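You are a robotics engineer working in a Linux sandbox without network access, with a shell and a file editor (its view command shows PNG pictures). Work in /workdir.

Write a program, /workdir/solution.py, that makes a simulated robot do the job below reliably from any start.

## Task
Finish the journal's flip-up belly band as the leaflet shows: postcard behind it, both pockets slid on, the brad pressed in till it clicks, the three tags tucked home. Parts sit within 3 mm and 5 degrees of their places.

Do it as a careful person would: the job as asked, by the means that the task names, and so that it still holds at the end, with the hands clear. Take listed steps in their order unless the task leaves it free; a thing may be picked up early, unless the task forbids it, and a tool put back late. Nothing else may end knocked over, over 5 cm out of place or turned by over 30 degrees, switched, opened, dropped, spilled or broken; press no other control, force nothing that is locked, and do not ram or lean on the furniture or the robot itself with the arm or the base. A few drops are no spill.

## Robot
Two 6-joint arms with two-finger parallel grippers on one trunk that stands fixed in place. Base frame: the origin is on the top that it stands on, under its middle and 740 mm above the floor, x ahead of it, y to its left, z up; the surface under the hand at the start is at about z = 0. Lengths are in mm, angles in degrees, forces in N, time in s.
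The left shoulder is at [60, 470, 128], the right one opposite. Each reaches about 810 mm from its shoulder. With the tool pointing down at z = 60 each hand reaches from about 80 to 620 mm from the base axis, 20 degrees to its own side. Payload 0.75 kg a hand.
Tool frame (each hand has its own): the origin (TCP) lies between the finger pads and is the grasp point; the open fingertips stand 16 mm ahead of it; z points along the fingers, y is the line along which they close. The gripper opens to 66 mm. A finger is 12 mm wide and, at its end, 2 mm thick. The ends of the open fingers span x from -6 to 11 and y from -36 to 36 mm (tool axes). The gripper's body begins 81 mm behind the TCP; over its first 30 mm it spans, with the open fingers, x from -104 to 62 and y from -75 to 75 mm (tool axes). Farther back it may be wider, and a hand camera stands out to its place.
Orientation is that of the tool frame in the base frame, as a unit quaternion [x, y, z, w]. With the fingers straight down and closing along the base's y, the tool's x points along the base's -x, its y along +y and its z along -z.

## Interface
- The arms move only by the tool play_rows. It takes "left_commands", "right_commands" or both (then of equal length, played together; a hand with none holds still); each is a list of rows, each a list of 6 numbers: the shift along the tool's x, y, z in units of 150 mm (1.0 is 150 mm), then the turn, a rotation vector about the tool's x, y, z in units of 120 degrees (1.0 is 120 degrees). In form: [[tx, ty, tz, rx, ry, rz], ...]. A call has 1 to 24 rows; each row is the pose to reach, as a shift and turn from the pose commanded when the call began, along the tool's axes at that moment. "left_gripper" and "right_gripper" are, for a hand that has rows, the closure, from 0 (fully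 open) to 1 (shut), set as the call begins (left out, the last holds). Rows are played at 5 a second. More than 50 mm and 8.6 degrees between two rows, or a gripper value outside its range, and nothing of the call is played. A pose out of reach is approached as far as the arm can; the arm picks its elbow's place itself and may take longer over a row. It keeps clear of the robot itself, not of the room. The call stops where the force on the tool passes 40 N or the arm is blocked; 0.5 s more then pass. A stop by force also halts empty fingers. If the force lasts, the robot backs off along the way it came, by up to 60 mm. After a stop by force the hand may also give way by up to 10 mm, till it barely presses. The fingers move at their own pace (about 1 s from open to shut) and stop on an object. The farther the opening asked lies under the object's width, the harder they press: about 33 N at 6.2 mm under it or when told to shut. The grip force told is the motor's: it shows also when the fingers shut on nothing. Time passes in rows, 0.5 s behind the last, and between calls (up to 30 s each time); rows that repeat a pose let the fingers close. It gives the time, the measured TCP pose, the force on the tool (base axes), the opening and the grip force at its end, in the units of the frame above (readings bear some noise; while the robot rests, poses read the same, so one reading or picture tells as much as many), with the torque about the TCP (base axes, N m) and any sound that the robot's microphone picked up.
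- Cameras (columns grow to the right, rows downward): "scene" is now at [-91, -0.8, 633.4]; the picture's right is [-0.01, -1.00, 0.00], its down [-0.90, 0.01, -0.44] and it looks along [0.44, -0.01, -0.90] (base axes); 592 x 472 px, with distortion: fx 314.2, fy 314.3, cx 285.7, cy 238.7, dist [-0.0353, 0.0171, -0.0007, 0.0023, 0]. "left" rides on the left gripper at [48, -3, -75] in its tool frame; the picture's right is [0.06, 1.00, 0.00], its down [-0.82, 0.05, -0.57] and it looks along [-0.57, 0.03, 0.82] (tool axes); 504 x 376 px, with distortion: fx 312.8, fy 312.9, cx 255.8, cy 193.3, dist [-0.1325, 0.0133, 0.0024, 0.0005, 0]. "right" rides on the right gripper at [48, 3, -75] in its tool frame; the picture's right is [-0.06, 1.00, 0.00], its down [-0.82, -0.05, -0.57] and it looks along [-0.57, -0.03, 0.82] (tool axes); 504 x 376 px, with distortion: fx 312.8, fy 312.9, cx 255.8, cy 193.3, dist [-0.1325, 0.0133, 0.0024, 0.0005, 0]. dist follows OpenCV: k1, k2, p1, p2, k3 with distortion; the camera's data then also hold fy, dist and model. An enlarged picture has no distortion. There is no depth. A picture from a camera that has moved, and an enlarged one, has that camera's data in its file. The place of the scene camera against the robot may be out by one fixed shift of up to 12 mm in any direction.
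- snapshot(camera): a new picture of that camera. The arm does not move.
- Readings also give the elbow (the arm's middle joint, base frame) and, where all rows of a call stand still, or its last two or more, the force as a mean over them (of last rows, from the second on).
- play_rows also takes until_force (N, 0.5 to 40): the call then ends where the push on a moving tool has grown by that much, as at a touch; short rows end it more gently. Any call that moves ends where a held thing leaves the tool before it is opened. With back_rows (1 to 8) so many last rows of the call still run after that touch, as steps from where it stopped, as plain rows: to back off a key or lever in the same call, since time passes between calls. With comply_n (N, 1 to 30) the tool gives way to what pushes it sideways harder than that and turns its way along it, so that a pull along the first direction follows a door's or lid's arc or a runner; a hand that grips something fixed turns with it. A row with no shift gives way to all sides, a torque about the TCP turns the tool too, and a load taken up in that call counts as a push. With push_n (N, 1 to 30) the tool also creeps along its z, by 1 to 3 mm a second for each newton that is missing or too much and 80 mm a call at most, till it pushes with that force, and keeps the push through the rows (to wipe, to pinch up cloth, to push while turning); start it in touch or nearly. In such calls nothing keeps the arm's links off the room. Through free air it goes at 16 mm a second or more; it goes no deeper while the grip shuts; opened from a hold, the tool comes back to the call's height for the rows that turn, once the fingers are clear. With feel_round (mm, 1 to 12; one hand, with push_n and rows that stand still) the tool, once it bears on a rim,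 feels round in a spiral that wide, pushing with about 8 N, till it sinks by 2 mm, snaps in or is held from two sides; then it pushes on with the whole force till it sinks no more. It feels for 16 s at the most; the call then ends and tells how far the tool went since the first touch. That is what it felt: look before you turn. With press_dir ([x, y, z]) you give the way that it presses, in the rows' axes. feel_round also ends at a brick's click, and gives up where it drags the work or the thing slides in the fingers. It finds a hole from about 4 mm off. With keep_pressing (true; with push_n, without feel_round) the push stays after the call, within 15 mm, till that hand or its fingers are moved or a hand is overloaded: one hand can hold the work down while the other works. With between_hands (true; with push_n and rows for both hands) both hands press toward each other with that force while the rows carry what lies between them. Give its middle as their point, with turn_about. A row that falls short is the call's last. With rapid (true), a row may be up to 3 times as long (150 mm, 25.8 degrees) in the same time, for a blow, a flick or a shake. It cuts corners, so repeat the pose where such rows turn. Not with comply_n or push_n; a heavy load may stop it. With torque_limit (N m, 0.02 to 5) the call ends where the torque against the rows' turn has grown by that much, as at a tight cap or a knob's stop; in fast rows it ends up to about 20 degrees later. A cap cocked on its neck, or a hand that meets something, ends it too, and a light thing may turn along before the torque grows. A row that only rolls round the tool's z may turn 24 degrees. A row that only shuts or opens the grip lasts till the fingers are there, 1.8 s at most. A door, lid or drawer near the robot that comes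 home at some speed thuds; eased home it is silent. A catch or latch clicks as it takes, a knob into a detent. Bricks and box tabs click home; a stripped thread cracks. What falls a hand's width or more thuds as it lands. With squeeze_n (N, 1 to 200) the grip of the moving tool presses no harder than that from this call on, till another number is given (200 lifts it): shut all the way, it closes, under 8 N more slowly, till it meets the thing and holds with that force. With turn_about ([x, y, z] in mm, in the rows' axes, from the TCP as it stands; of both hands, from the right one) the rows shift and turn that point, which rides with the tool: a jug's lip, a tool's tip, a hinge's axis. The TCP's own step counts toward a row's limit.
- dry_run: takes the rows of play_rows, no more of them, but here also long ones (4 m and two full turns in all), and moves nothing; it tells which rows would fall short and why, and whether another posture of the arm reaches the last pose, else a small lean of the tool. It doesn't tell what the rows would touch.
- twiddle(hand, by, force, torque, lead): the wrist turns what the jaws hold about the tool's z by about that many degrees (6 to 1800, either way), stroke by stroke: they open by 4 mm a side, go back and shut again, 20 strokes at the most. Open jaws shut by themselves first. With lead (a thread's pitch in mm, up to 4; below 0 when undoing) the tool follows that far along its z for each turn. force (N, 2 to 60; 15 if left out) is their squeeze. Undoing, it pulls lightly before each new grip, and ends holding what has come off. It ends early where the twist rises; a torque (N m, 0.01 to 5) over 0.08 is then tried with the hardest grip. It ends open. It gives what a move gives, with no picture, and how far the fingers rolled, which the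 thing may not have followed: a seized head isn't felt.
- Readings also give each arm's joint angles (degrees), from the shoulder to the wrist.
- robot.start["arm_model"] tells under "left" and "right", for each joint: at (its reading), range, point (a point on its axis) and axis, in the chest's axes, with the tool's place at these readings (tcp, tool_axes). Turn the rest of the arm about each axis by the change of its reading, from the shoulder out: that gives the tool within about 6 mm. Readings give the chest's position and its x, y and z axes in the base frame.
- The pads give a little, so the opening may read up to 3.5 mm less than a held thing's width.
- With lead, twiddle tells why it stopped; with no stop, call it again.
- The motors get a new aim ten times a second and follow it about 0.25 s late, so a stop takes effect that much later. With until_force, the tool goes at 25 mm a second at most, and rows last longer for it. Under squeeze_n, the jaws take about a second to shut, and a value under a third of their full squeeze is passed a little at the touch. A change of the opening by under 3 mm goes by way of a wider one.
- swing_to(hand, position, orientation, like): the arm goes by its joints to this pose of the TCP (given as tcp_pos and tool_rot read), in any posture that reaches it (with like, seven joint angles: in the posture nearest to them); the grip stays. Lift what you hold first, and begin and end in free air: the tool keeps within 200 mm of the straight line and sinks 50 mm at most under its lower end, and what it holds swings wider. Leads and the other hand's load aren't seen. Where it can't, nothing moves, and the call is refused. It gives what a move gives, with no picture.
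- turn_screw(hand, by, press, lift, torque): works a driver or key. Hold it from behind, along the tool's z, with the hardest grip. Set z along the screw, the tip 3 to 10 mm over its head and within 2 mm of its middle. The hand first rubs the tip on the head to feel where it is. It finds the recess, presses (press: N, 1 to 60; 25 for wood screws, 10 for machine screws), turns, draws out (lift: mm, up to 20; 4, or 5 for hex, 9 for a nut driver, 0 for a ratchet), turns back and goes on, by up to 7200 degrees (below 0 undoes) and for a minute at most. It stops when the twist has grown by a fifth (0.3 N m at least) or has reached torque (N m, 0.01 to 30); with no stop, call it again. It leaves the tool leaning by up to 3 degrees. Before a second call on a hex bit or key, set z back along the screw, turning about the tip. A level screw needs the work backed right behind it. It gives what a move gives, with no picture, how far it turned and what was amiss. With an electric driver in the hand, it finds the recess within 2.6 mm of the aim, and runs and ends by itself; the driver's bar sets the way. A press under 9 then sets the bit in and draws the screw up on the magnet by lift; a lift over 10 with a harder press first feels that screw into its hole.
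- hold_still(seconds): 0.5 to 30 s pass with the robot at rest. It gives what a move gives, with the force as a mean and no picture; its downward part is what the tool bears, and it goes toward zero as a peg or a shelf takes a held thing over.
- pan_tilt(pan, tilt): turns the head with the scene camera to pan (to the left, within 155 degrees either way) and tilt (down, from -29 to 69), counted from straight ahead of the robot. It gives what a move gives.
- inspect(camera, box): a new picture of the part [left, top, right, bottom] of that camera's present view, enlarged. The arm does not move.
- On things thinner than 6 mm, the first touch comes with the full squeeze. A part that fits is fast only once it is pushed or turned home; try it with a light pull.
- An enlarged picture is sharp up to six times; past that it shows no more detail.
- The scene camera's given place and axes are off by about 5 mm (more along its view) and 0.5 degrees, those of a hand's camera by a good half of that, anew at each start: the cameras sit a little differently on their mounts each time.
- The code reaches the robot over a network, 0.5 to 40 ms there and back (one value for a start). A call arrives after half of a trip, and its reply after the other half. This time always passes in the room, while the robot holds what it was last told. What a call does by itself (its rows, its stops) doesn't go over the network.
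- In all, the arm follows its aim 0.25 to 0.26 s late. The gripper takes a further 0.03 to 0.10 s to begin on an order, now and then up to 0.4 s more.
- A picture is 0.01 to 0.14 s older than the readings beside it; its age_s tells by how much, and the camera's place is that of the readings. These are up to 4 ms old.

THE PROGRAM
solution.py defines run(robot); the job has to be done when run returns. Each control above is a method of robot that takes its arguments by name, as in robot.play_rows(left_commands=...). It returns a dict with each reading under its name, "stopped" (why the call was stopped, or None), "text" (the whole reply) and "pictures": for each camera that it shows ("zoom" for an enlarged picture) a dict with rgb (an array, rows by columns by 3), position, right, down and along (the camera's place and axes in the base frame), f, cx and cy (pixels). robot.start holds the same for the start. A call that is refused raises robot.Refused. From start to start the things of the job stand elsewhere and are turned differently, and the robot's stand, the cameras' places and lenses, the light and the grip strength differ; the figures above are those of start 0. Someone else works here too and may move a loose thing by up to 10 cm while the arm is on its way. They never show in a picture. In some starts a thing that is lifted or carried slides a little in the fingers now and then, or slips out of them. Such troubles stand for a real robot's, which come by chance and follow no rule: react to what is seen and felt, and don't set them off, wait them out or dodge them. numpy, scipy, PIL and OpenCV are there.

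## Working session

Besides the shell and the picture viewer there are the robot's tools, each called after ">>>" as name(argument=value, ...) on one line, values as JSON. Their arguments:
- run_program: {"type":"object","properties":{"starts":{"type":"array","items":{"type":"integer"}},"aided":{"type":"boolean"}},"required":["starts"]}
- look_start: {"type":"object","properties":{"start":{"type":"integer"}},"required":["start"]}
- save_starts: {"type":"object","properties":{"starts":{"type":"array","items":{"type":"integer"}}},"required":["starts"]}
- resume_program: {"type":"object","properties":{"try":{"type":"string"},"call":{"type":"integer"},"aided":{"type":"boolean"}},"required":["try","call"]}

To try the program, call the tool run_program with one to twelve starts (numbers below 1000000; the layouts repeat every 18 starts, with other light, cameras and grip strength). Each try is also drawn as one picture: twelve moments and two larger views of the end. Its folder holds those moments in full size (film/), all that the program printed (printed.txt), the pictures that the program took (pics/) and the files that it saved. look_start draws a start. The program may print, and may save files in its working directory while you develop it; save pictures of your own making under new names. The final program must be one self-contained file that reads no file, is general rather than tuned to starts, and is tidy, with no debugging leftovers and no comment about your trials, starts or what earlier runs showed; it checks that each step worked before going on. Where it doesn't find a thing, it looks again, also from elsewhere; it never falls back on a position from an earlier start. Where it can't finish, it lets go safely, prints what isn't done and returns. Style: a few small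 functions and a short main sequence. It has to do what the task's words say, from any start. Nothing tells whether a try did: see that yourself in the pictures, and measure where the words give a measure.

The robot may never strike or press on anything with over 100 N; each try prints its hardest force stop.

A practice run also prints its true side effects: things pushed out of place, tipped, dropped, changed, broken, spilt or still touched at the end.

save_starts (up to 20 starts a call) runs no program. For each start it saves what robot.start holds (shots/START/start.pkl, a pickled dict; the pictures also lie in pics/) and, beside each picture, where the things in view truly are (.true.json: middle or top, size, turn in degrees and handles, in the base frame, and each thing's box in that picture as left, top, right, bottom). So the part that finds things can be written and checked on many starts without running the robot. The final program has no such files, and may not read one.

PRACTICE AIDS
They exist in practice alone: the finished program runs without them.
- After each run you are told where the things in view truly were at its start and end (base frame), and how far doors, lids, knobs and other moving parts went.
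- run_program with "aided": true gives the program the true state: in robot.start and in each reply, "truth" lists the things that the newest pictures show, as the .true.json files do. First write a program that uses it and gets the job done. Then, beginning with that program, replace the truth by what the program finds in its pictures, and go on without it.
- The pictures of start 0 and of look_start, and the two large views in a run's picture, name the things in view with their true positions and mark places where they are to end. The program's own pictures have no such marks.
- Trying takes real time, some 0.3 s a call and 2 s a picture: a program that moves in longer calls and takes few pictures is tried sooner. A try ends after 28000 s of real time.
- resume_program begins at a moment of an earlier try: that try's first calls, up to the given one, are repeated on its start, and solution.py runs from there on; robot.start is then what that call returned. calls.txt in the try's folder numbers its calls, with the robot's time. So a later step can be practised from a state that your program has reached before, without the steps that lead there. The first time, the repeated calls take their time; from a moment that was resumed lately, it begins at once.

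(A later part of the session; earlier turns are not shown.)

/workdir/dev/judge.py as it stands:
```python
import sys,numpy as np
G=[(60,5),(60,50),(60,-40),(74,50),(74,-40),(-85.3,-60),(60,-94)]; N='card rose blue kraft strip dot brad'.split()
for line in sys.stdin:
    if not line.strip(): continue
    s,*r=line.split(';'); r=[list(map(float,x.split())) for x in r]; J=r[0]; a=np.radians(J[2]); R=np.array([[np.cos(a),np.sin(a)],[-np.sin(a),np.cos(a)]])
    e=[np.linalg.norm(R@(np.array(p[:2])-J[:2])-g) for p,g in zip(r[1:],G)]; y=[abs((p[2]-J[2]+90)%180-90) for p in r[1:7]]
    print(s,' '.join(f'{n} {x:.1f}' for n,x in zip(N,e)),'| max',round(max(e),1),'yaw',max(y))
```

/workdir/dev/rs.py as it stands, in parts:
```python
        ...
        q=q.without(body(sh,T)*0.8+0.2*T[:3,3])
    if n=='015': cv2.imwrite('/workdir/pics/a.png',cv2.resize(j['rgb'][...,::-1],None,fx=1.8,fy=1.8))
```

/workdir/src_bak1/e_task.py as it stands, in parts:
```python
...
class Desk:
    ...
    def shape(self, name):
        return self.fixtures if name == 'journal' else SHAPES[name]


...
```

View /workdir/runs/068_start263/film.png

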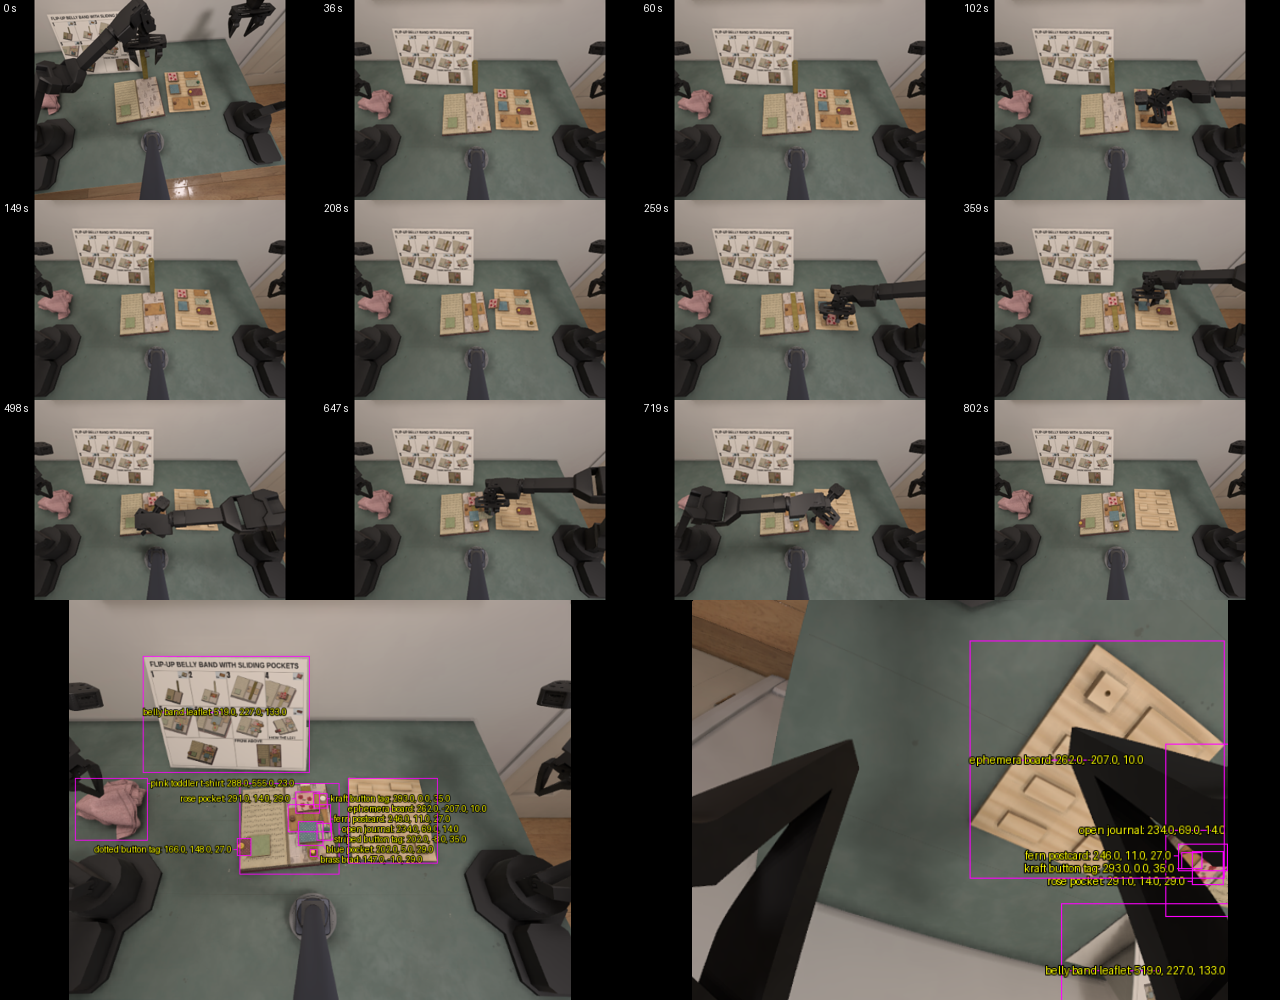

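>>> run_program(starts=[268,269,270,271,272,273,280,283,51235,700018,31418,999983])

```text
start 268: the program ran to its end; ended at 920 s after 892 calls; force stops 0; side effects: none; picture: runs/069_start268/film.png
truly, at the start (base frame, mm): open journal middle [225.0, 76.0, 14.0], turned -106.0 degrees; fern postcard middle [178.0, -186.0, 20.0], turned -87.0 degrees; rose pocket middle [338.0, -147.0, 20.0], turned -87.0 degrees; blue pocket middle [258.0, -151.0, 20.0], turned -87.0 degrees; kraft button tag middle [358.0, -251.0, 20.0], turned -87.0 degrees; striped button tag middle [300.0, -254.0, 20.0], turned -87.0 degrees; dotted button tag middle [244.0, -256.0, 20.0], turned -84.0 degrees; brass brad middle [220.0, -297.0, 19.0], turned -138.0 degrees; belly band middle [322.0, -13.0, 132.0], turned to 97.0 degrees (shut 0.0, open 150.0); ephemera board middle [262.0, -211.0, 10.0], turned -87.0 degrees; belly band leaflet middle [514.0, 260.0, 133.0], turned -87.0 degrees
truly, at the end (base frame, mm): open journal middle [262.0, 94.0, 14.0], turned -105.0 degrees; fern postcard middle [252.0, 35.0, 27.0], turned -105.0 degrees; rose pocket middle [294.0, 24.0, 29.0], turned -105.0 degrees; blue pocket middle [208.0, 47.0, 29.0], turned -105.0 degrees; kraft button tag middle [290.0, 10.0, 35.0], turned -105.0 degrees; striped button tag middle [204.0, 34.0, 35.0], turned -105.0 degrees; dotted button tag middle [225.0, 193.0, 27.0], turned -105.0 degrees; brass brad middle [155.0, 60.0, 29.0], turned 131.0 degrees; pink toddler t-shirt middle [288.0, 556.0, 23.0]; ephemera board middle [262.0, -211.0, 10.0], turned -87.0 degrees; belly band leaflet middle [514.0, 260.0, 133.0], turned -87.0 degrees; belly band middle [245.0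, 36.0, 28.0], turned to -0.0 degrees (shut 0.0, open 150.0)
truly, parts that move: belly band turns from 0 (shut) to 150 (open) degrees: 97 at the start, -0 to 122.1 on the way, -0 at the end
the right arm was stopped (stopped in row 17 (right hand): the held thing left the tool; the commanded pose is now the measured one)
The belly band is finished.

start 269: the program ran to its end; ended at 637 s after 637 calls; force stops 0; side effects: none; picture: runs/069_start269/film.png
truly, at the start (base frame, mm): open journal middle [273.0, 76.0, 14.0], turned -84.0 degrees; fern postcard middle [222.0, -164.0, 20.0], turned -91.0 degrees; rose pocket middle [384.0, -137.0, 20.0], turned -91.0 degrees; blue pocket middle [304.0, -136.0, 20.0], turned -91.0 degrees; kraft button tag middle [396.0, -242.0, 20.0], turned -91.0 degrees; striped button tag middle [338.0, -241.0, 20.0], turned -91.0 degrees; dotted button tag middle [280.0, -240.0, 20.0], turned -91.0 degrees; brass brad middle [209.0, -264.0, 20.0], turned -91.0 degrees; belly band middle [395.0, 28.0, 132.0], turned to 97.0 degrees (shut 0.0, open 150.0); belly band leaflet middle [574.0, 213.0, 133.0], turned -90.0 degrees; ephemera board middle [303.0, -196.0, 10.0], turned -91.0 degrees
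truly, at the end (base frame, mm): open journal middle [273.0, 75.0, 14.0], turned -84.0 degrees; fern postcard middle [284.0, 17.0, 27.0], turned -84.0 degrees; rose pocket middle [328.0, 21.0, 29.0], turned -84.0 degrees; blue pocket middle [239.0, 12.0, 29.0], turned -84.0 degrees; kraft button tag middle [330.0, 7.0, 35.0], turned -83.0 degrees; striped button tag middle [240.0, -2.0, 35.0], turned -85.0 degrees; dotted button tag middle [204.0, 155.0, 27.0], turned -86.0 degrees; brass brad middle [185.0, 6.0, 29.0], turned -85.0 degrees; pink toddler t-shirt middle [338.0, 555.0, 23.0]; ephemera board middle [303.0, -196.0, 10.0], turned -91.0 degrees
truly, parts that move: belly band turns from 0 (shut) to 150 (open) degrees: 97 at the start, -0 to 97 on the way, -0 at the end
The belly band is finished.

start 270: the program ran to its end; ended at 687 s after 694 calls; force stops 0; side effects: none; picture: runs/069_start270/film.png
truly, at the start (base frame, mm): open journal middle [281.0, 88.0, 14.0], turned -102.0 degrees; fern postcard middle [219.0, -160.0, 20.0], turned -95.0 degrees; rose pocket middle [383.0, -143.0, 20.0], turned -95.0 degrees; blue pocket middle [303.0, -136.0, 20.0], turned -95.0 degrees; kraft button tag middle [388.0, -249.0, 20.0], turned -95.0 degrees; striped button tag middle [330.0, -244.0, 20.0], turned -95.0 degrees; dotted button tag middle [273.0, -239.0, 20.0], turned -95.0 degrees; brass brad middle [200.0, -258.0, 20.0], turned -95.0 degrees; belly band middle [382.0, 5.0, 132.0], turned to 97.0 degrees (shut 0.0, open 150.0); ephemera board middle [298.0, -196.0, 10.0], turned -95.0 degrees; belly band leaflet middle [571.0, 194.0, 133.0], turned -93.0 degrees
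truly, at the end (base frame, mm): open journal middle [281.0, 89.0, 14.0], turned -102.0 degrees; fern postcard middle [274.0, 29.0, 27.0], turned -102.0 degrees; rose pocket middle [319.0, 20.0, 29.0], turned -102.0 degrees; blue pocket middle [231.0, 39.0, 29.0], turned -101.0 degrees; kraft button tag middle [316.0, 6.0, 35.0], turned -101.0 degrees; striped button tag middle [228.0, 26.0, 35.0], turned -101.0 degrees; dotted button tag middle [241.0, 186.0, 27.0], turned -103.0 degrees; brass brad middle [177.0, 50.0, 29.0], turned -107.0 degrees; pink toddler t-shirt middle [338.0, 556.0, 23.0]; ephemera board middle [298.0, -196.0, 10.0], turned -95.0 degrees; folded toddler t-shirt middle [69.0, 760.0, 36.0], turned -89.0 degrees
truly, parts that move: belly band turns from 0 (shut) to 150 (open) degrees: 97 at the start, -0 to 97 on the way, -0 at the end
The belly band is finished.

start 271: the program ran to its end; ended at 652 s after 657 calls; force stops 0; side effects: none; picture: runs/069_start271/film.png
truly, at the start (base frame, mm): open journal middle [245.0, 65.0, 14.0], turned -91.0 degrees; fern postcard middle [168.0, -175.0, 20.0], turned -90.0 degrees; rose pocket middle [330.0, -145.0, 20.0], turned -90.0 degrees; blue pocket middle [250.0, -145.0, 20.0], turned -90.0 degrees; kraft button tag middle [344.0, -250.0, 20.0], turned -90.0 degrees; striped button tag middle [286.0, -250.0, 20.0], turned -90.0 degrees; dotted button tag middle [228.0, -250.0, 20.0], turned -90.0 degrees; brass brad middle [157.0, -275.0, 20.0], turned -90.0 degrees; pink toddler t-shirt middle [288.0, 555.0, 23.0]; ephemera board middle [250.0, -205.0, 10.0], turned -90.0 degrees; belly band middle [361.0, 4.0, 132.0], turned to 97.0 degrees (shut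 0.0, open 150.0); belly band leaflet middle [507.0, 172.0, 133.0], turned -91.0 degrees
truly, at the end (base frame, mm): open journal middle [248.0, 65.0, 14.0], turned -91.0 degrees; fern postcard middle [252.0, 6.0, 27.0], turned -91.0 degrees; rose pocket middle [297.0, 5.0, 29.0], turned -91.0 degrees; blue pocket middle [208.0, 6.0, 29.0], turned -90.0 degrees; kraft button tag middle [297.0, -10.0, 35.0], turned -90.0 degrees; striped button tag middle [207.0, -8.0, 35.0], turned -90.0 degrees; dotted button tag middle [189.0, 151.0, 27.0], turned -91.0 degrees; brass brad middle [153.0, 6.0, 29.0], turned -90.0 degrees; pink toddler t-shirt middle [288.0, 555.0, 23.0]; ephemera board middle [250.0, -205.0, 10.0], turned -90.0 degrees; belly band leaflet middle [507.0, 172.0, 133.0], turned -91.0 degrees
truly, parts that move: belly band turns from 0 (shut) to 150 (open) degrees: 97 at the start, -0 to 97 on the way, -0 at the end
The belly band is finished.

start 272: the program ran to its end; ended at 732 s after 742 calls; force stops 0; side effects: none; picture: runs/069_start272/film.png
truly, at the start (base frame, mm): open journal middle [214.0, 77.0, 14.0], turned -106.0 degrees; fern postcard middle [168.0, -175.0, 20.0], turned -90.0 degrees; rose pocket middle [330.0, -145.0, 20.0], turned -90.0 degrees; blue pocket middle [250.0, -145.0, 20.0], turned -90.0 degrees; kraft button tag middle [344.0, -250.0, 20.0], turned -90.0 degrees; striped button tag middle [286.0, -250.0, 20.0], turned -90.0 degrees; dotted button tag middle [228.0, -250.0, 20.0], turned -90.0 degrees; brass brad middle [157.0, -275.0, 20.0], turned -90.0 degrees; belly band middle [309.0, -14.0, 132.0], turned to 97.0 degrees (shut 0.0, open 150.0); ephemera board middle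 [250.0, -205.0, 10.0], turned -90.0 degrees; belly band leaflet middle [522.0, 237.0, 133.0], turned -88.0 degrees
truly, at the end (base frame, mm): open journal middle [247.0, 62.0, 14.0], turned -106.0 degrees; fern postcard middle [234.0, 3.0, 27.0], turned -106.0 degrees; rose pocket middle [277.0, -10.0, 29.0], turned -106.0 degrees; blue pocket middle [192.0, 15.0, 29.0], turned -106.0 degrees; kraft button tag middle [274.0, -24.0, 35.0], turned -105.0 degrees; striped button tag middle [188.0, 1.0, 35.0], turned -106.0 degrees; dotted button tag middle [213.0, 160.0, 27.0], turned -108.0 degrees; brass brad middle [140.0, 29.0, 29.0], turned -105.0 degrees; pink toddler t-shirt middle [288.0, 555.0, 23.0]; ephemera board middle [250.0, -205.0, 10.0], turned -90.0 degrees; belly band leaflet middle [522.0, 237.0, 133.0], turned -88.0 degrees
truly, parts that move: belly band turns from 0 (shut) to 150 (open) degrees: 97 at the start, -0 to 100.2 on the way, -0 at the end
The belly band is finished.

start 273: the program ran to its end; ended at 722 s after 717 calls; force stops 0; side effects: none; picture: runs/069_start273/film.png
truly, at the start (base frame, mm): open journal middle [274.0, 80.0, 14.0], turned -85.0 degrees; fern postcard middle [219.0, -150.0, 20.0], turned -90.0 degrees; rose pocket middle [381.0, -120.0, 20.0], turned -90.0 degrees; blue pocket middle [301.0, -120.0, 20.0], turned -90.0 degrees; kraft button tag middle [395.0, -225.0, 20.0], turned -90.0 degrees; striped button tag middle [337.0, -225.0, 20.0], turned -90.0 degrees; dotted button tag middle [279.0, -225.0, 20.0], turned -90.0 degrees; brass brad middle [232.0, -266.0, 19.0], turned -118.0 degrees; belly band middle [395.0, 30.0, 132.0], turned to 97.0 degrees (shut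 0.0, open 150.0); belly band leaflet middle [554.0, 190.0, 133.0], turned -90.0 degrees; ephemera board middle [301.0, -180.0, 10.0], turned -90.0 degrees
truly, at the end (base frame, mm): open journal middle [276.0, 72.0, 14.0], turned -85.0 degrees; fern postcard middle [286.0, 13.0, 27.0], turned -85.0 degrees; rose pocket middle [333.0, 18.0, 29.0], turned -84.0 degrees; blue pocket middle [243.0, 9.0, 29.0], turned -85.0 degrees; kraft button tag middle [333.0, 3.0, 35.0], turned -84.0 degrees; striped button tag middle [244.0, -5.0, 35.0], turned -85.0 degrees; dotted button tag middle [209.0, 152.0, 27.0], turned -86.0 degrees; brass brad middle [188.0, 4.0, 29.0], turned -113.0 degrees; pink toddler t-shirt middle [338.0, 556.0, 23.0]; ephemera board middle [301.0, -180.0, 10.0], turned -90.0 degrees; belly band leaflet middle [554.0, 190.0, 133.0], turned -90.0 degrees
truly, parts that move: belly band turns from 0 (shut) to 150 (open) degrees: 97 at the start, -0 to 101.1 on the way, -0 at the end
The belly band is finished.

start 280: the program ran to its end; ended at 669 s after 671 calls; force stops 0; side effects: none; picture: runs/069_start280/film.png
truly, at the start (base frame, mm): open journal middle [217.0, 77.0, 14.0], turned -98.0 degrees; fern postcard middle [168.0, -175.0, 20.0], turned -90.0 degrees; rose pocket middle [330.0, -145.0, 20.0], turned -90.0 degrees; blue pocket middle [250.0, -145.0, 20.0], turned -90.0 degrees; kraft button tag middle [344.0, -250.0, 20.0], turned -90.0 degrees; striped button tag middle [286.0, -250.0, 20.0], turned -90.0 degrees; dotted button tag middle [228.0, -250.0, 20.0], turned -90.0 degrees; brass brad middle [182.0, -258.0, 19.0], turned 65.0 degrees; belly band middle [324.0, 2.0, 132.0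], turned to 97.0 degrees (shut 0.0, open 150.0); ephemera board middle [250.0, -205.0, 10.0], turned -90.0 degrees; belly band leaflet middle [500.0, 240.0, 133.0], turned -82.0 degrees
truly, at the end (base frame, mm): open journal middle [250.0, 72.0, 14.0], turned -98.0 degrees; fern postcard middle [246.0, 12.0, 27.0], turned -98.0 degrees; rose pocket middle [291.0, 6.0, 29.0], turned -98.0 degrees; blue pocket middle [202.0, 19.0, 29.0], turned -98.0 degrees; kraft button tag middle [289.0, -9.0, 35.0], turned -97.0 degrees; striped button tag middle [200.0, 5.0, 35.0], turned -99.0 degrees; dotted button tag middle [203.0, 165.0, 27.0], turned -101.0 degrees; brass brad middle [148.0, 26.0, 29.0], turned 56.0 degrees; pink toddler t-shirt middle [288.0, 556.0, 23.0]; ephemera board middle [250.0, -205.0, 10.0], turned -90.0 degrees; belly band leaflet middle [500.0, 240.0, 133.0], turned -82.0 degrees
truly, parts that move: belly band turns from 0 (shut) to 150 (open) degrees: 97 at the start, -0 to 100.3 on the way, -0 at the end
The belly band is finished.

start 283: the program ran to its end; ended at 715 s after 713 calls; force stops 0; side effects: none; picture: runs/069_start283/film.png
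truly, at the start (base frame, mm): open journal middle [221.0, 95.0, 14.0], turned -82.0 degrees; fern postcard middle [169.0, -157.0, 20.0], turned -95.0 degrees; rose pocket middle [333.0, -140.0, 20.0], turned -95.0 degrees; blue pocket middle [253.0, -133.0, 20.0], turned -95.0 degrees; kraft button tag middle [338.0, -246.0, 20.0], turned -95.0 degrees; striped button tag middle [281.0, -241.0, 20.0], turned -95.0 degrees; dotted button tag middle [223.0, -236.0, 20.0], turned -95.0 degrees; brass brad middle [150.0, -255.0, 20.0], turned -95.0 degrees; belly band middle [345.0, 50.0, 132.0], turned to 97.0 degrees (shut 0.0, open 150.0); belly band leaflet middle [514.0, 176.0, 133.0], turned -94.0 degrees; ephemera board middle [248.0, -193.0, 10.0], turned -95.0 degrees
truly, at the end (base frame, mm): open journal middle [237.0, 83.0, 14.0], turned -82.0 degrees; fern postcard middle [250.0, 24.0, 27.0], turned -82.0 degrees; rose pocket middle [296.0, 30.0, 29.0], turned -81.0 degrees; blue pocket middle [207.0, 19.0, 29.0], turned -82.0 degrees; kraft button tag middle [298.0, 16.0, 35.0], turned -81.0 degrees; striped button tag middle [209.0, 5.0, 35.0], turned -81.0 degrees; dotted button tag middle [165.0, 159.0, 27.0], turned -82.0 degrees; brass brad middle [153.0, 10.0, 29.0], turned -176.0 degrees; pink toddler t-shirt middle [288.0, 555.0, 23.0]; ephemera board middle [249.0, -193.0, 10.0], turned -95.0 degrees; belly band leaflet middle [514.0, 176.0, 133.0], turned -94.0 degrees; belly band middle [245.0, 24.0, 28.0], turned to -0.0 degrees (shut 0.0, open 150.0)
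truly, parts that move: belly band turns from 0 (shut) to 150 (open) degrees: 97 at the start, -0 to 100.8 on the way, -0 at the end
the right arm was stopped (stopped in row 2 (right hand): the held thing left the tool; the commanded pose is now the measured one)
The belly band is finished.

start 51235: the program ran to its end; ended at 841 s after 831 calls; force stops 0; side effects: none; picture: runs/069_start51235/film.png
truly, at the start (base frame, mm): open journal middle [223.0, 71.0, 14.0], turned -95.0 degrees; fern postcard middle [168.0, -175.0, 20.0], turned -90.0 degrees; rose pocket middle [330.0, -145.0, 20.0], turned -90.0 degrees; blue pocket middle [250.0, -145.0, 20.0], turned -90.0 degrees; kraft button tag middle [344.0, -250.0, 20.0], turned -90.0 degrees; striped button tag middle [286.0, -250.0, 20.0], turned -90.0 degrees; dotted button tag middle [228.0, -250.0, 20.0], turned -90.0 degrees; brass brad middle [142.0, -238.0, 19.0], turned 175.0 degrees; belly band middle [335.0, 1.0, 132.0], turned to 97.0 degrees (shut 0.0, open 150.0); belly band leaflet middle [504.0, 215.0, 133.0], turned -90.0 degrees; ephemera board middle [250.0, -205.0, 10.0], turned -90.0 degrees
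truly, at the end (base frame, mm): open journal middle [249.0, 70.0, 14.0], turned -94.0 degrees; fern postcard middle [250.0, 11.0, 27.0], turned -94.0 degrees; rose pocket middle [294.0, 7.0, 29.0], turned -94.0 degrees; blue pocket middle [204.0, 13.0, 29.0], turned -94.0 degrees; kraft button tag middle [293.0, -8.0, 35.0], turned -94.0 degrees; striped button tag middle [203.0, -1.0, 35.0], turned -95.0 degrees; dotted button tag middle [196.0, 159.0, 27.0], turned -95.0 degrees; brass brad middle [151.0, 17.0, 29.0], turned -131.0 degrees; pink toddler t-shirt middle [288.0, 555.0, 23.0]; ephemera board middle [250.0, -205.0, 10.0], turned -90.0 degrees; belly band leaflet middle [504.0, 215.0, 133.0], turned -90.0 degrees
truly, parts that move: belly band turns from 0 (shut) to 150 (open) degrees: 97 at the start, -0 to 101.3 on the way, -0 at the end
the right arm was stopped (stopped in row 9 (right hand): the held thing left the tool; the commanded pose is now the measured one)
The belly band is finished.

start 700018: the program ran to its end; ended at 752 s after 747 calls; force stops 0; side effects: none; picture: runs/069_start700018/film.png
truly, at the start (base frame, mm): open journal middle [225.0, 76.0, 14.0], turned -106.0 degrees; fern postcard middle [178.0, -186.0, 20.0], turned -87.0 degrees; rose pocket middle [338.0, -147.0, 20.0], turned -87.0 degrees; blue pocket middle [258.0, -151.0, 20.0], turned -87.0 degrees; kraft button tag middle [358.0, -251.0, 20.0], turned -87.0 degrees; striped button tag middle [300.0, -254.0, 20.0], turned -87.0 degrees; dotted button tag middle [244.0, -256.0, 20.0], turned -84.0 degrees; brass brad middle [220.0, -297.0, 19.0], turned -138.0 degrees; pink toddler t-shirt middle [288.0, 555.0, 23.0];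 belly band leaflet middle [514.0, 260.0, 133.0], turned -87.0 degrees; ephemera board middle [262.0, -211.0, 10.0], turned -87.0 degrees; belly band middle [322.0, -13.0, 132.0], turned to 97.0 degrees (shut 0.0, open 150.0)
truly, at the end (base frame, mm): open journal middle [254.0, 64.0, 14.0], turned -107.0 degrees; fern postcard middle [243.0, 4.0, 27.0], turned -106.0 degrees; rose pocket middle [286.0, -7.0, 29.0], turned -107.0 degrees; blue pocket middle [199.0, 18.0, 29.0], turned -108.0 degrees; kraft button tag middle [281.0, -21.0, 35.0], turned -106.0 degrees; striped button tag middle [196.0, 4.0, 35.0], turned -107.0 degrees; dotted button tag middle [221.0, 163.0, 27.0], turned -107.0 degrees; brass brad middle [147.0, 33.0, 29.0], turned 129.0 degrees; pink toddler t-shirt middle [288.0, 555.0, 23.0]; ephemera board middle [262.0, -211.0, 10.0], turned -87.0 degrees; belly band leaflet middle [514.0, 260.0, 133.0], turned -87.0 degrees
truly, parts that move: belly band turns from 0 (shut) to 150 (open) degrees: 97 at the start, -0 to 102.3 on the way, -0 at the end
The belly band is finished.

start 31418: the program ran to its end; ended at 765 s after 751 calls; force stops 0; side effects: none; picture: runs/069_start31418/film.png
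truly, at the start (base frame, mm): open journal middle [247.0, 94.0, 14.0], turned -61.0 degrees; fern postcard middle [181.0, -182.0, 20.0], turned -88.0 degrees; rose pocket middle [341.0, -146.0, 20.0], turned -88.0 degrees; blue pocket middle [262.0, -149.0, 20.0], turned -88.0 degrees; kraft button tag middle [359.0, -250.0, 20.0], turned -88.0 degrees; striped button tag middle [301.0, -253.0, 20.0], turned -88.0 degrees; dotted button tag middle [243.0, -255.0, 20.0], turned -88.0 degrees; brass brad middle [173.0, -282.0, 20.0], turned -88.0 degrees; belly band middle [378.0, 98.0, 132.0], turned to 97.0 degrees (shut 0.0, open 150.0); ephemera board middle [264.0, -209.0, 10.0], turned -88.0 degrees; belly band leaflet middle [525.0, 260.0, 133.0], turned -90.0 degrees
truly, at the end (base frame, mm): open journal middle [253.0, 83.0, 14.0], turned -61.0 degrees; fern postcard middle [287.0, 33.0, 27.0], turned -61.0 degrees; rose pocket middle [325.0, 56.0, 29.0], turned -61.0 degrees; blue pocket middle [247.0, 12.0, 29.0], turned -61.0 degrees; kraft button tag middle [332.0, 43.0, 35.0], turned -60.0 degrees; striped button tag middle [254.0, 1.0, 35.0], turned -60.0 degrees; dotted button tag middle [159.0, 129.0, 27.0], turned -62.0 degrees; brass brad middle [200.0, -15.0, 29.0], turned -60.0 degrees; pink toddler t-shirt middle [288.0, 556.0, 23.0]; ephemera board middle [264.0, -209.0, 10.0], turned -88.0 degrees; belly band leaflet middle [525.0, 260.0, 133.0], turned -90.0 degrees; belly band middle [281.0, 31.0, 28.0], turned to -0.0 degrees (shut 0.0, open 150.0)
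truly, parts that move: belly band turns from 0 (shut) to 150 (open) degrees: 97 at the start, -0 to 98.7 on the way, -0 at the end
the right arm was stopped (stopped in row 9 (right hand): the held thing left the tool; the commanded pose is now the measured one)
the right arm was stopped (stopped in row 7 (right hand): the held thing left the tool; the commanded pose is now the measured one)
The belly band is finished.

start 999983: the program ran to its end; ended at 632 s after 647 calls; force stops 0; side effects: none; picture: runs/069_start999983/film.png
truly, at the start (base frame, mm): open journal middle [234.0, 56.0, 14.0], turned -85.0 degrees; fern postcard middle [181.0, -174.0, 20.0], turned -92.0 degrees; rose pocket middle [344.0, -149.0, 20.0], turned -92.0 degrees; blue pocket middle [264.0, -146.0, 20.0], turned -92.0 degrees; kraft button tag middle [355.0, -255.0, 20.0], turned -92.0 degrees; striped button tag middle [297.0, -253.0, 20.0], turned -92.0 degrees; dotted button tag middle [239.0, -251.0, 20.0], turned -92.0 degrees; brass brad middle [167.0, -273.0, 20.0], turned -92.0 degrees; belly band middle [355.0, 6.0, 132.0], turned to 97.0 degrees (shut 0.0, open 150.0); belly band leaflet middle [519.0, 227.0, 133.0], turned -92.0 degrees; ephemera board middle [262.0, -206.0, 10.0], turned -92.0 degrees
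truly, at the end (base frame, mm): open journal middle [235.0, 56.0, 14.0], turned -85.0 degrees; fern postcard middle [245.0, -2.0, 27.0], turned -85.0 degrees; rose pocket middle [289.0, 1.0, 29.0], turned -85.0 degrees; blue pocket middle [199.0, -7.0, 29.0], turned -84.0 degrees; kraft button tag middle [290.0, -13.0, 35.0], turned -84.0 degrees; striped button tag middle [202.0, -22.0, 35.0], turned -84.0 degrees; dotted button tag middle [167.0, 137.0, 27.0], turned -86.0 degrees; brass brad middle [146.0, -12.0, 29.0], turned -177.0 degrees; pink toddler t-shirt middle [288.0, 555.0, 23.0]; ephemera board middle [262.0, -207.0, 10.0], turned -92.0 degrees; belly band leaflet middle [519.0, 227.0, 133.0], turned -92.0 degrees
truly, parts that move: belly band turns from 0 (shut) to 150 (open) degrees: 97 at the start, -0 to 97 on the way, -0 at the end
The belly band is finished.
```

```bash
cd /workdir; python dev/judge.py <<'E'
268;262 94 -105;252 35 -105;294 24 -105;208 47 -105;290 10 -105;204 34 -105;225 193 -105;155 60
269;273 75 -84;284 17 -84;328 21 -84;239 12 -84;330 7 -83;240 -2 -85;204 155 -86;185 6
270;281 89 -102;274 29 -102;319 20 -102;231 39 -101;316 6 -101;228 26 -101;241 186 -103;177 50
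271;248 65 -91;252 6 -91;297 5 -91;208 6 -90;297 -10 -90;207 -8 -90;189 151 -91;153 6
272;247 62 -106;234 3 -106;277 -10 -106;192 15 -106;274 -24 -105;188 1 -106;213 160 -108;140 29
273;276 72 -85;286 13 -85;333 18 -84;243 9 -85;333 3 -84;244 -5 -85;209 152 -86;188 4
280;250 72 -98;246 12 -98;291 6 -98;202 19 -98;289 -9 -97;200 5 -99;203 165 -101;148 26
283;237 83 -82;250 24 -82;296 30 -81;207 19 -82;298 16 -81;209 5 -81;165 159 -82;153 10
51235;249 70 -94;250 11 -94;294 7 -94;204 13 -94;293 -8 -94;203 -1 -95;196 159 -95;151 17
700018;254 64 -107;243 4 -106;286 -7 -107;199 18 -108;281 -21 -106;196 4 -107;221 163 -107;147 33
31418;253 83 -61;287 33 -61;325 56 -61;247 12 -61;332 43 -60;254 1 -60;159 129 -62;200 -15
999983;235 56 -85;245 -2 -85;289 1 -85;199 -7 -84;290 -13 -84;202 -22 -84;167 137 -86;146 -12
E
md5sum solution.py runs/069_start999983/solution.py runs/068_start256/solution.py; ls runs/069_start31418/film; python - <<'E'
import cv2,glob,numpy as np
ims=[]
for d in sorted(glob.glob('/workdir/runs/069_*')):
    f=sorted(glob.glob(d+'/film/11_*.png'))[-1]; im=cv2.imread(f); h,w=im.shape[:2]
    im=cv2.resize(im[int(.38*h):int(.75*h),int(.28*w):int(.62*w)],(400,348),interpolation=cv2.INTER_CUBIC)
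    cv2.putText(im,d.split('start')[-1],(5,20),0,.6,(0,255,255),2); ims.append(im)
cv2.imwrite('/workdir/pics/a.png',np.vstack([np.hstack(ims[i:i+4]) for i in (0,4,8)]))
E
```

```text
268 card 0.7 rose 1.2 blue 0.6 kraft 1.2 strip 1.1 dot 1.6 brad 0.8 | max 1.6 yaw 0.0
269 card 1.2 rose 1.1 blue 1.0 kraft 0.6 strip 1.2 dot 1.5 brad 0.9 | max 1.5 yaw 2.0
270 card 0.6 rose 1.6 blue 1.6 kraft 1.5 strip 1.8 dot 1.4 brad 0.4 | max 1.8 yaw 1.0
271 card 1.1 rose 0.9 blue 1.1 kraft 0.3 strip 0.4 dot 0.6 brad 0.7 | max 1.1 yaw 1.0
272 card 1.3 rose 1.6 blue 0.3 kraft 1.3 strip 0.9 dot 0.6 brad 1.2 | max 1.6 yaw 2.0
273 card 0.4 rose 2.4 blue 1.6 kraft 0.8 strip 1.4 dot 0.3 brad 0.4 | max 2.4 yaw 1.0
280 card 0.6 rose 0.4 blue 0.9 kraft 0.8 strip 0.7 dot 0.6 brad 0.7 | max 0.9 yaw 3.0
283 card 0.4 rose 1.3 blue 1.6 kraft 1.4 strip 1.6 dot 0.7 brad 0.9 | max 1.6 yaw 1.0
51235 card 1.2 rose 0.8 blue 0.9 kraft 1.0 strip 0.9 dot 0.9 brad 0.3 | max 1.2 yaw 1.0
700018 card 2.1 rose 2.0 blue 0.9 kraft 0.9 strip 2.1 dot 0.6 brad 1.2 | max 2.1 yaw 1.0
31418 card 0.5 rose 1.5 blue 0.9 kraft 0.8 strip 2.1 dot 0.5 brad 0.1 | max 2.1 yaw 1.0
999983 card 1.4 rose 1.1 blue 1.4 kraft 1.3 strip 0.9 dot 1.5 brad 0.6 | max 1.5 yaw 1.0
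c27bd09999d74588b8c703b1a3e141a1  solution.py
c27bd09999d74588b8c703b1a3e141a1  runs/069_start999983/solution.py
c27bd09999d74588b8c703b1a3e141a1  runs/068_start256/solution.py
00_0s.png
01_36s.png
02_58s.png
03_94s.png
04_134s.png
05_172s.png
06_245s.png
07_310s.png
08_436s.png
09_600s.png
10_671s.png
11_765s.png
```

View /workdir/pics/a.png

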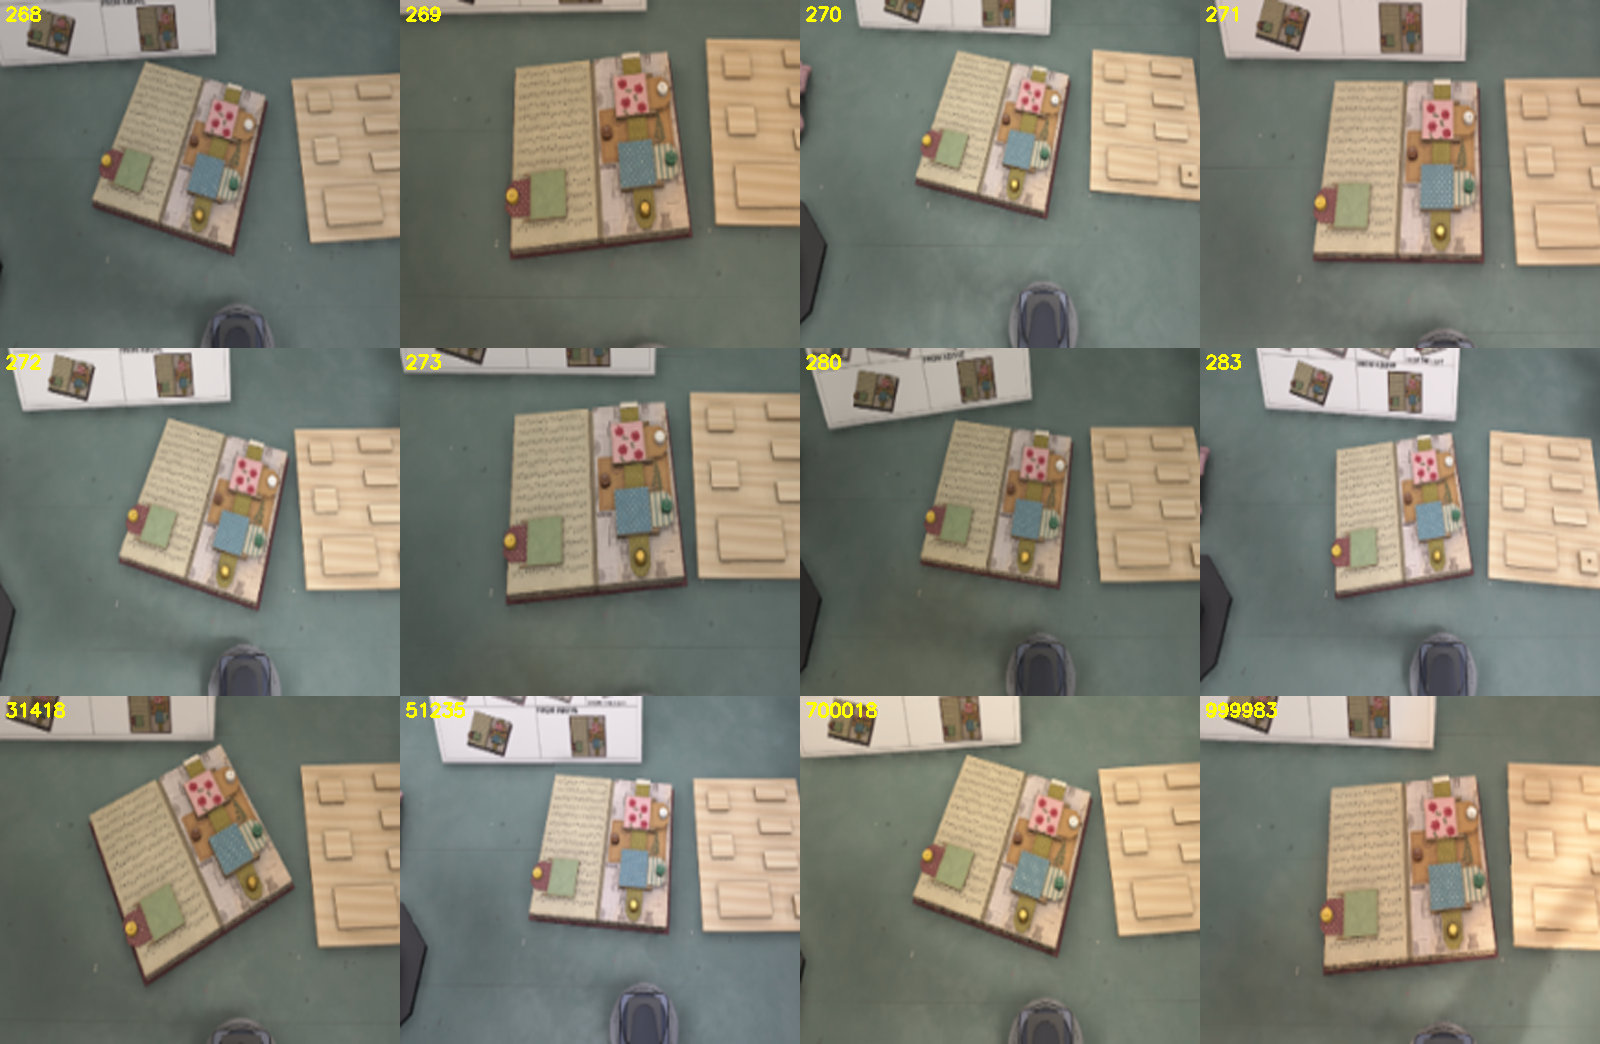

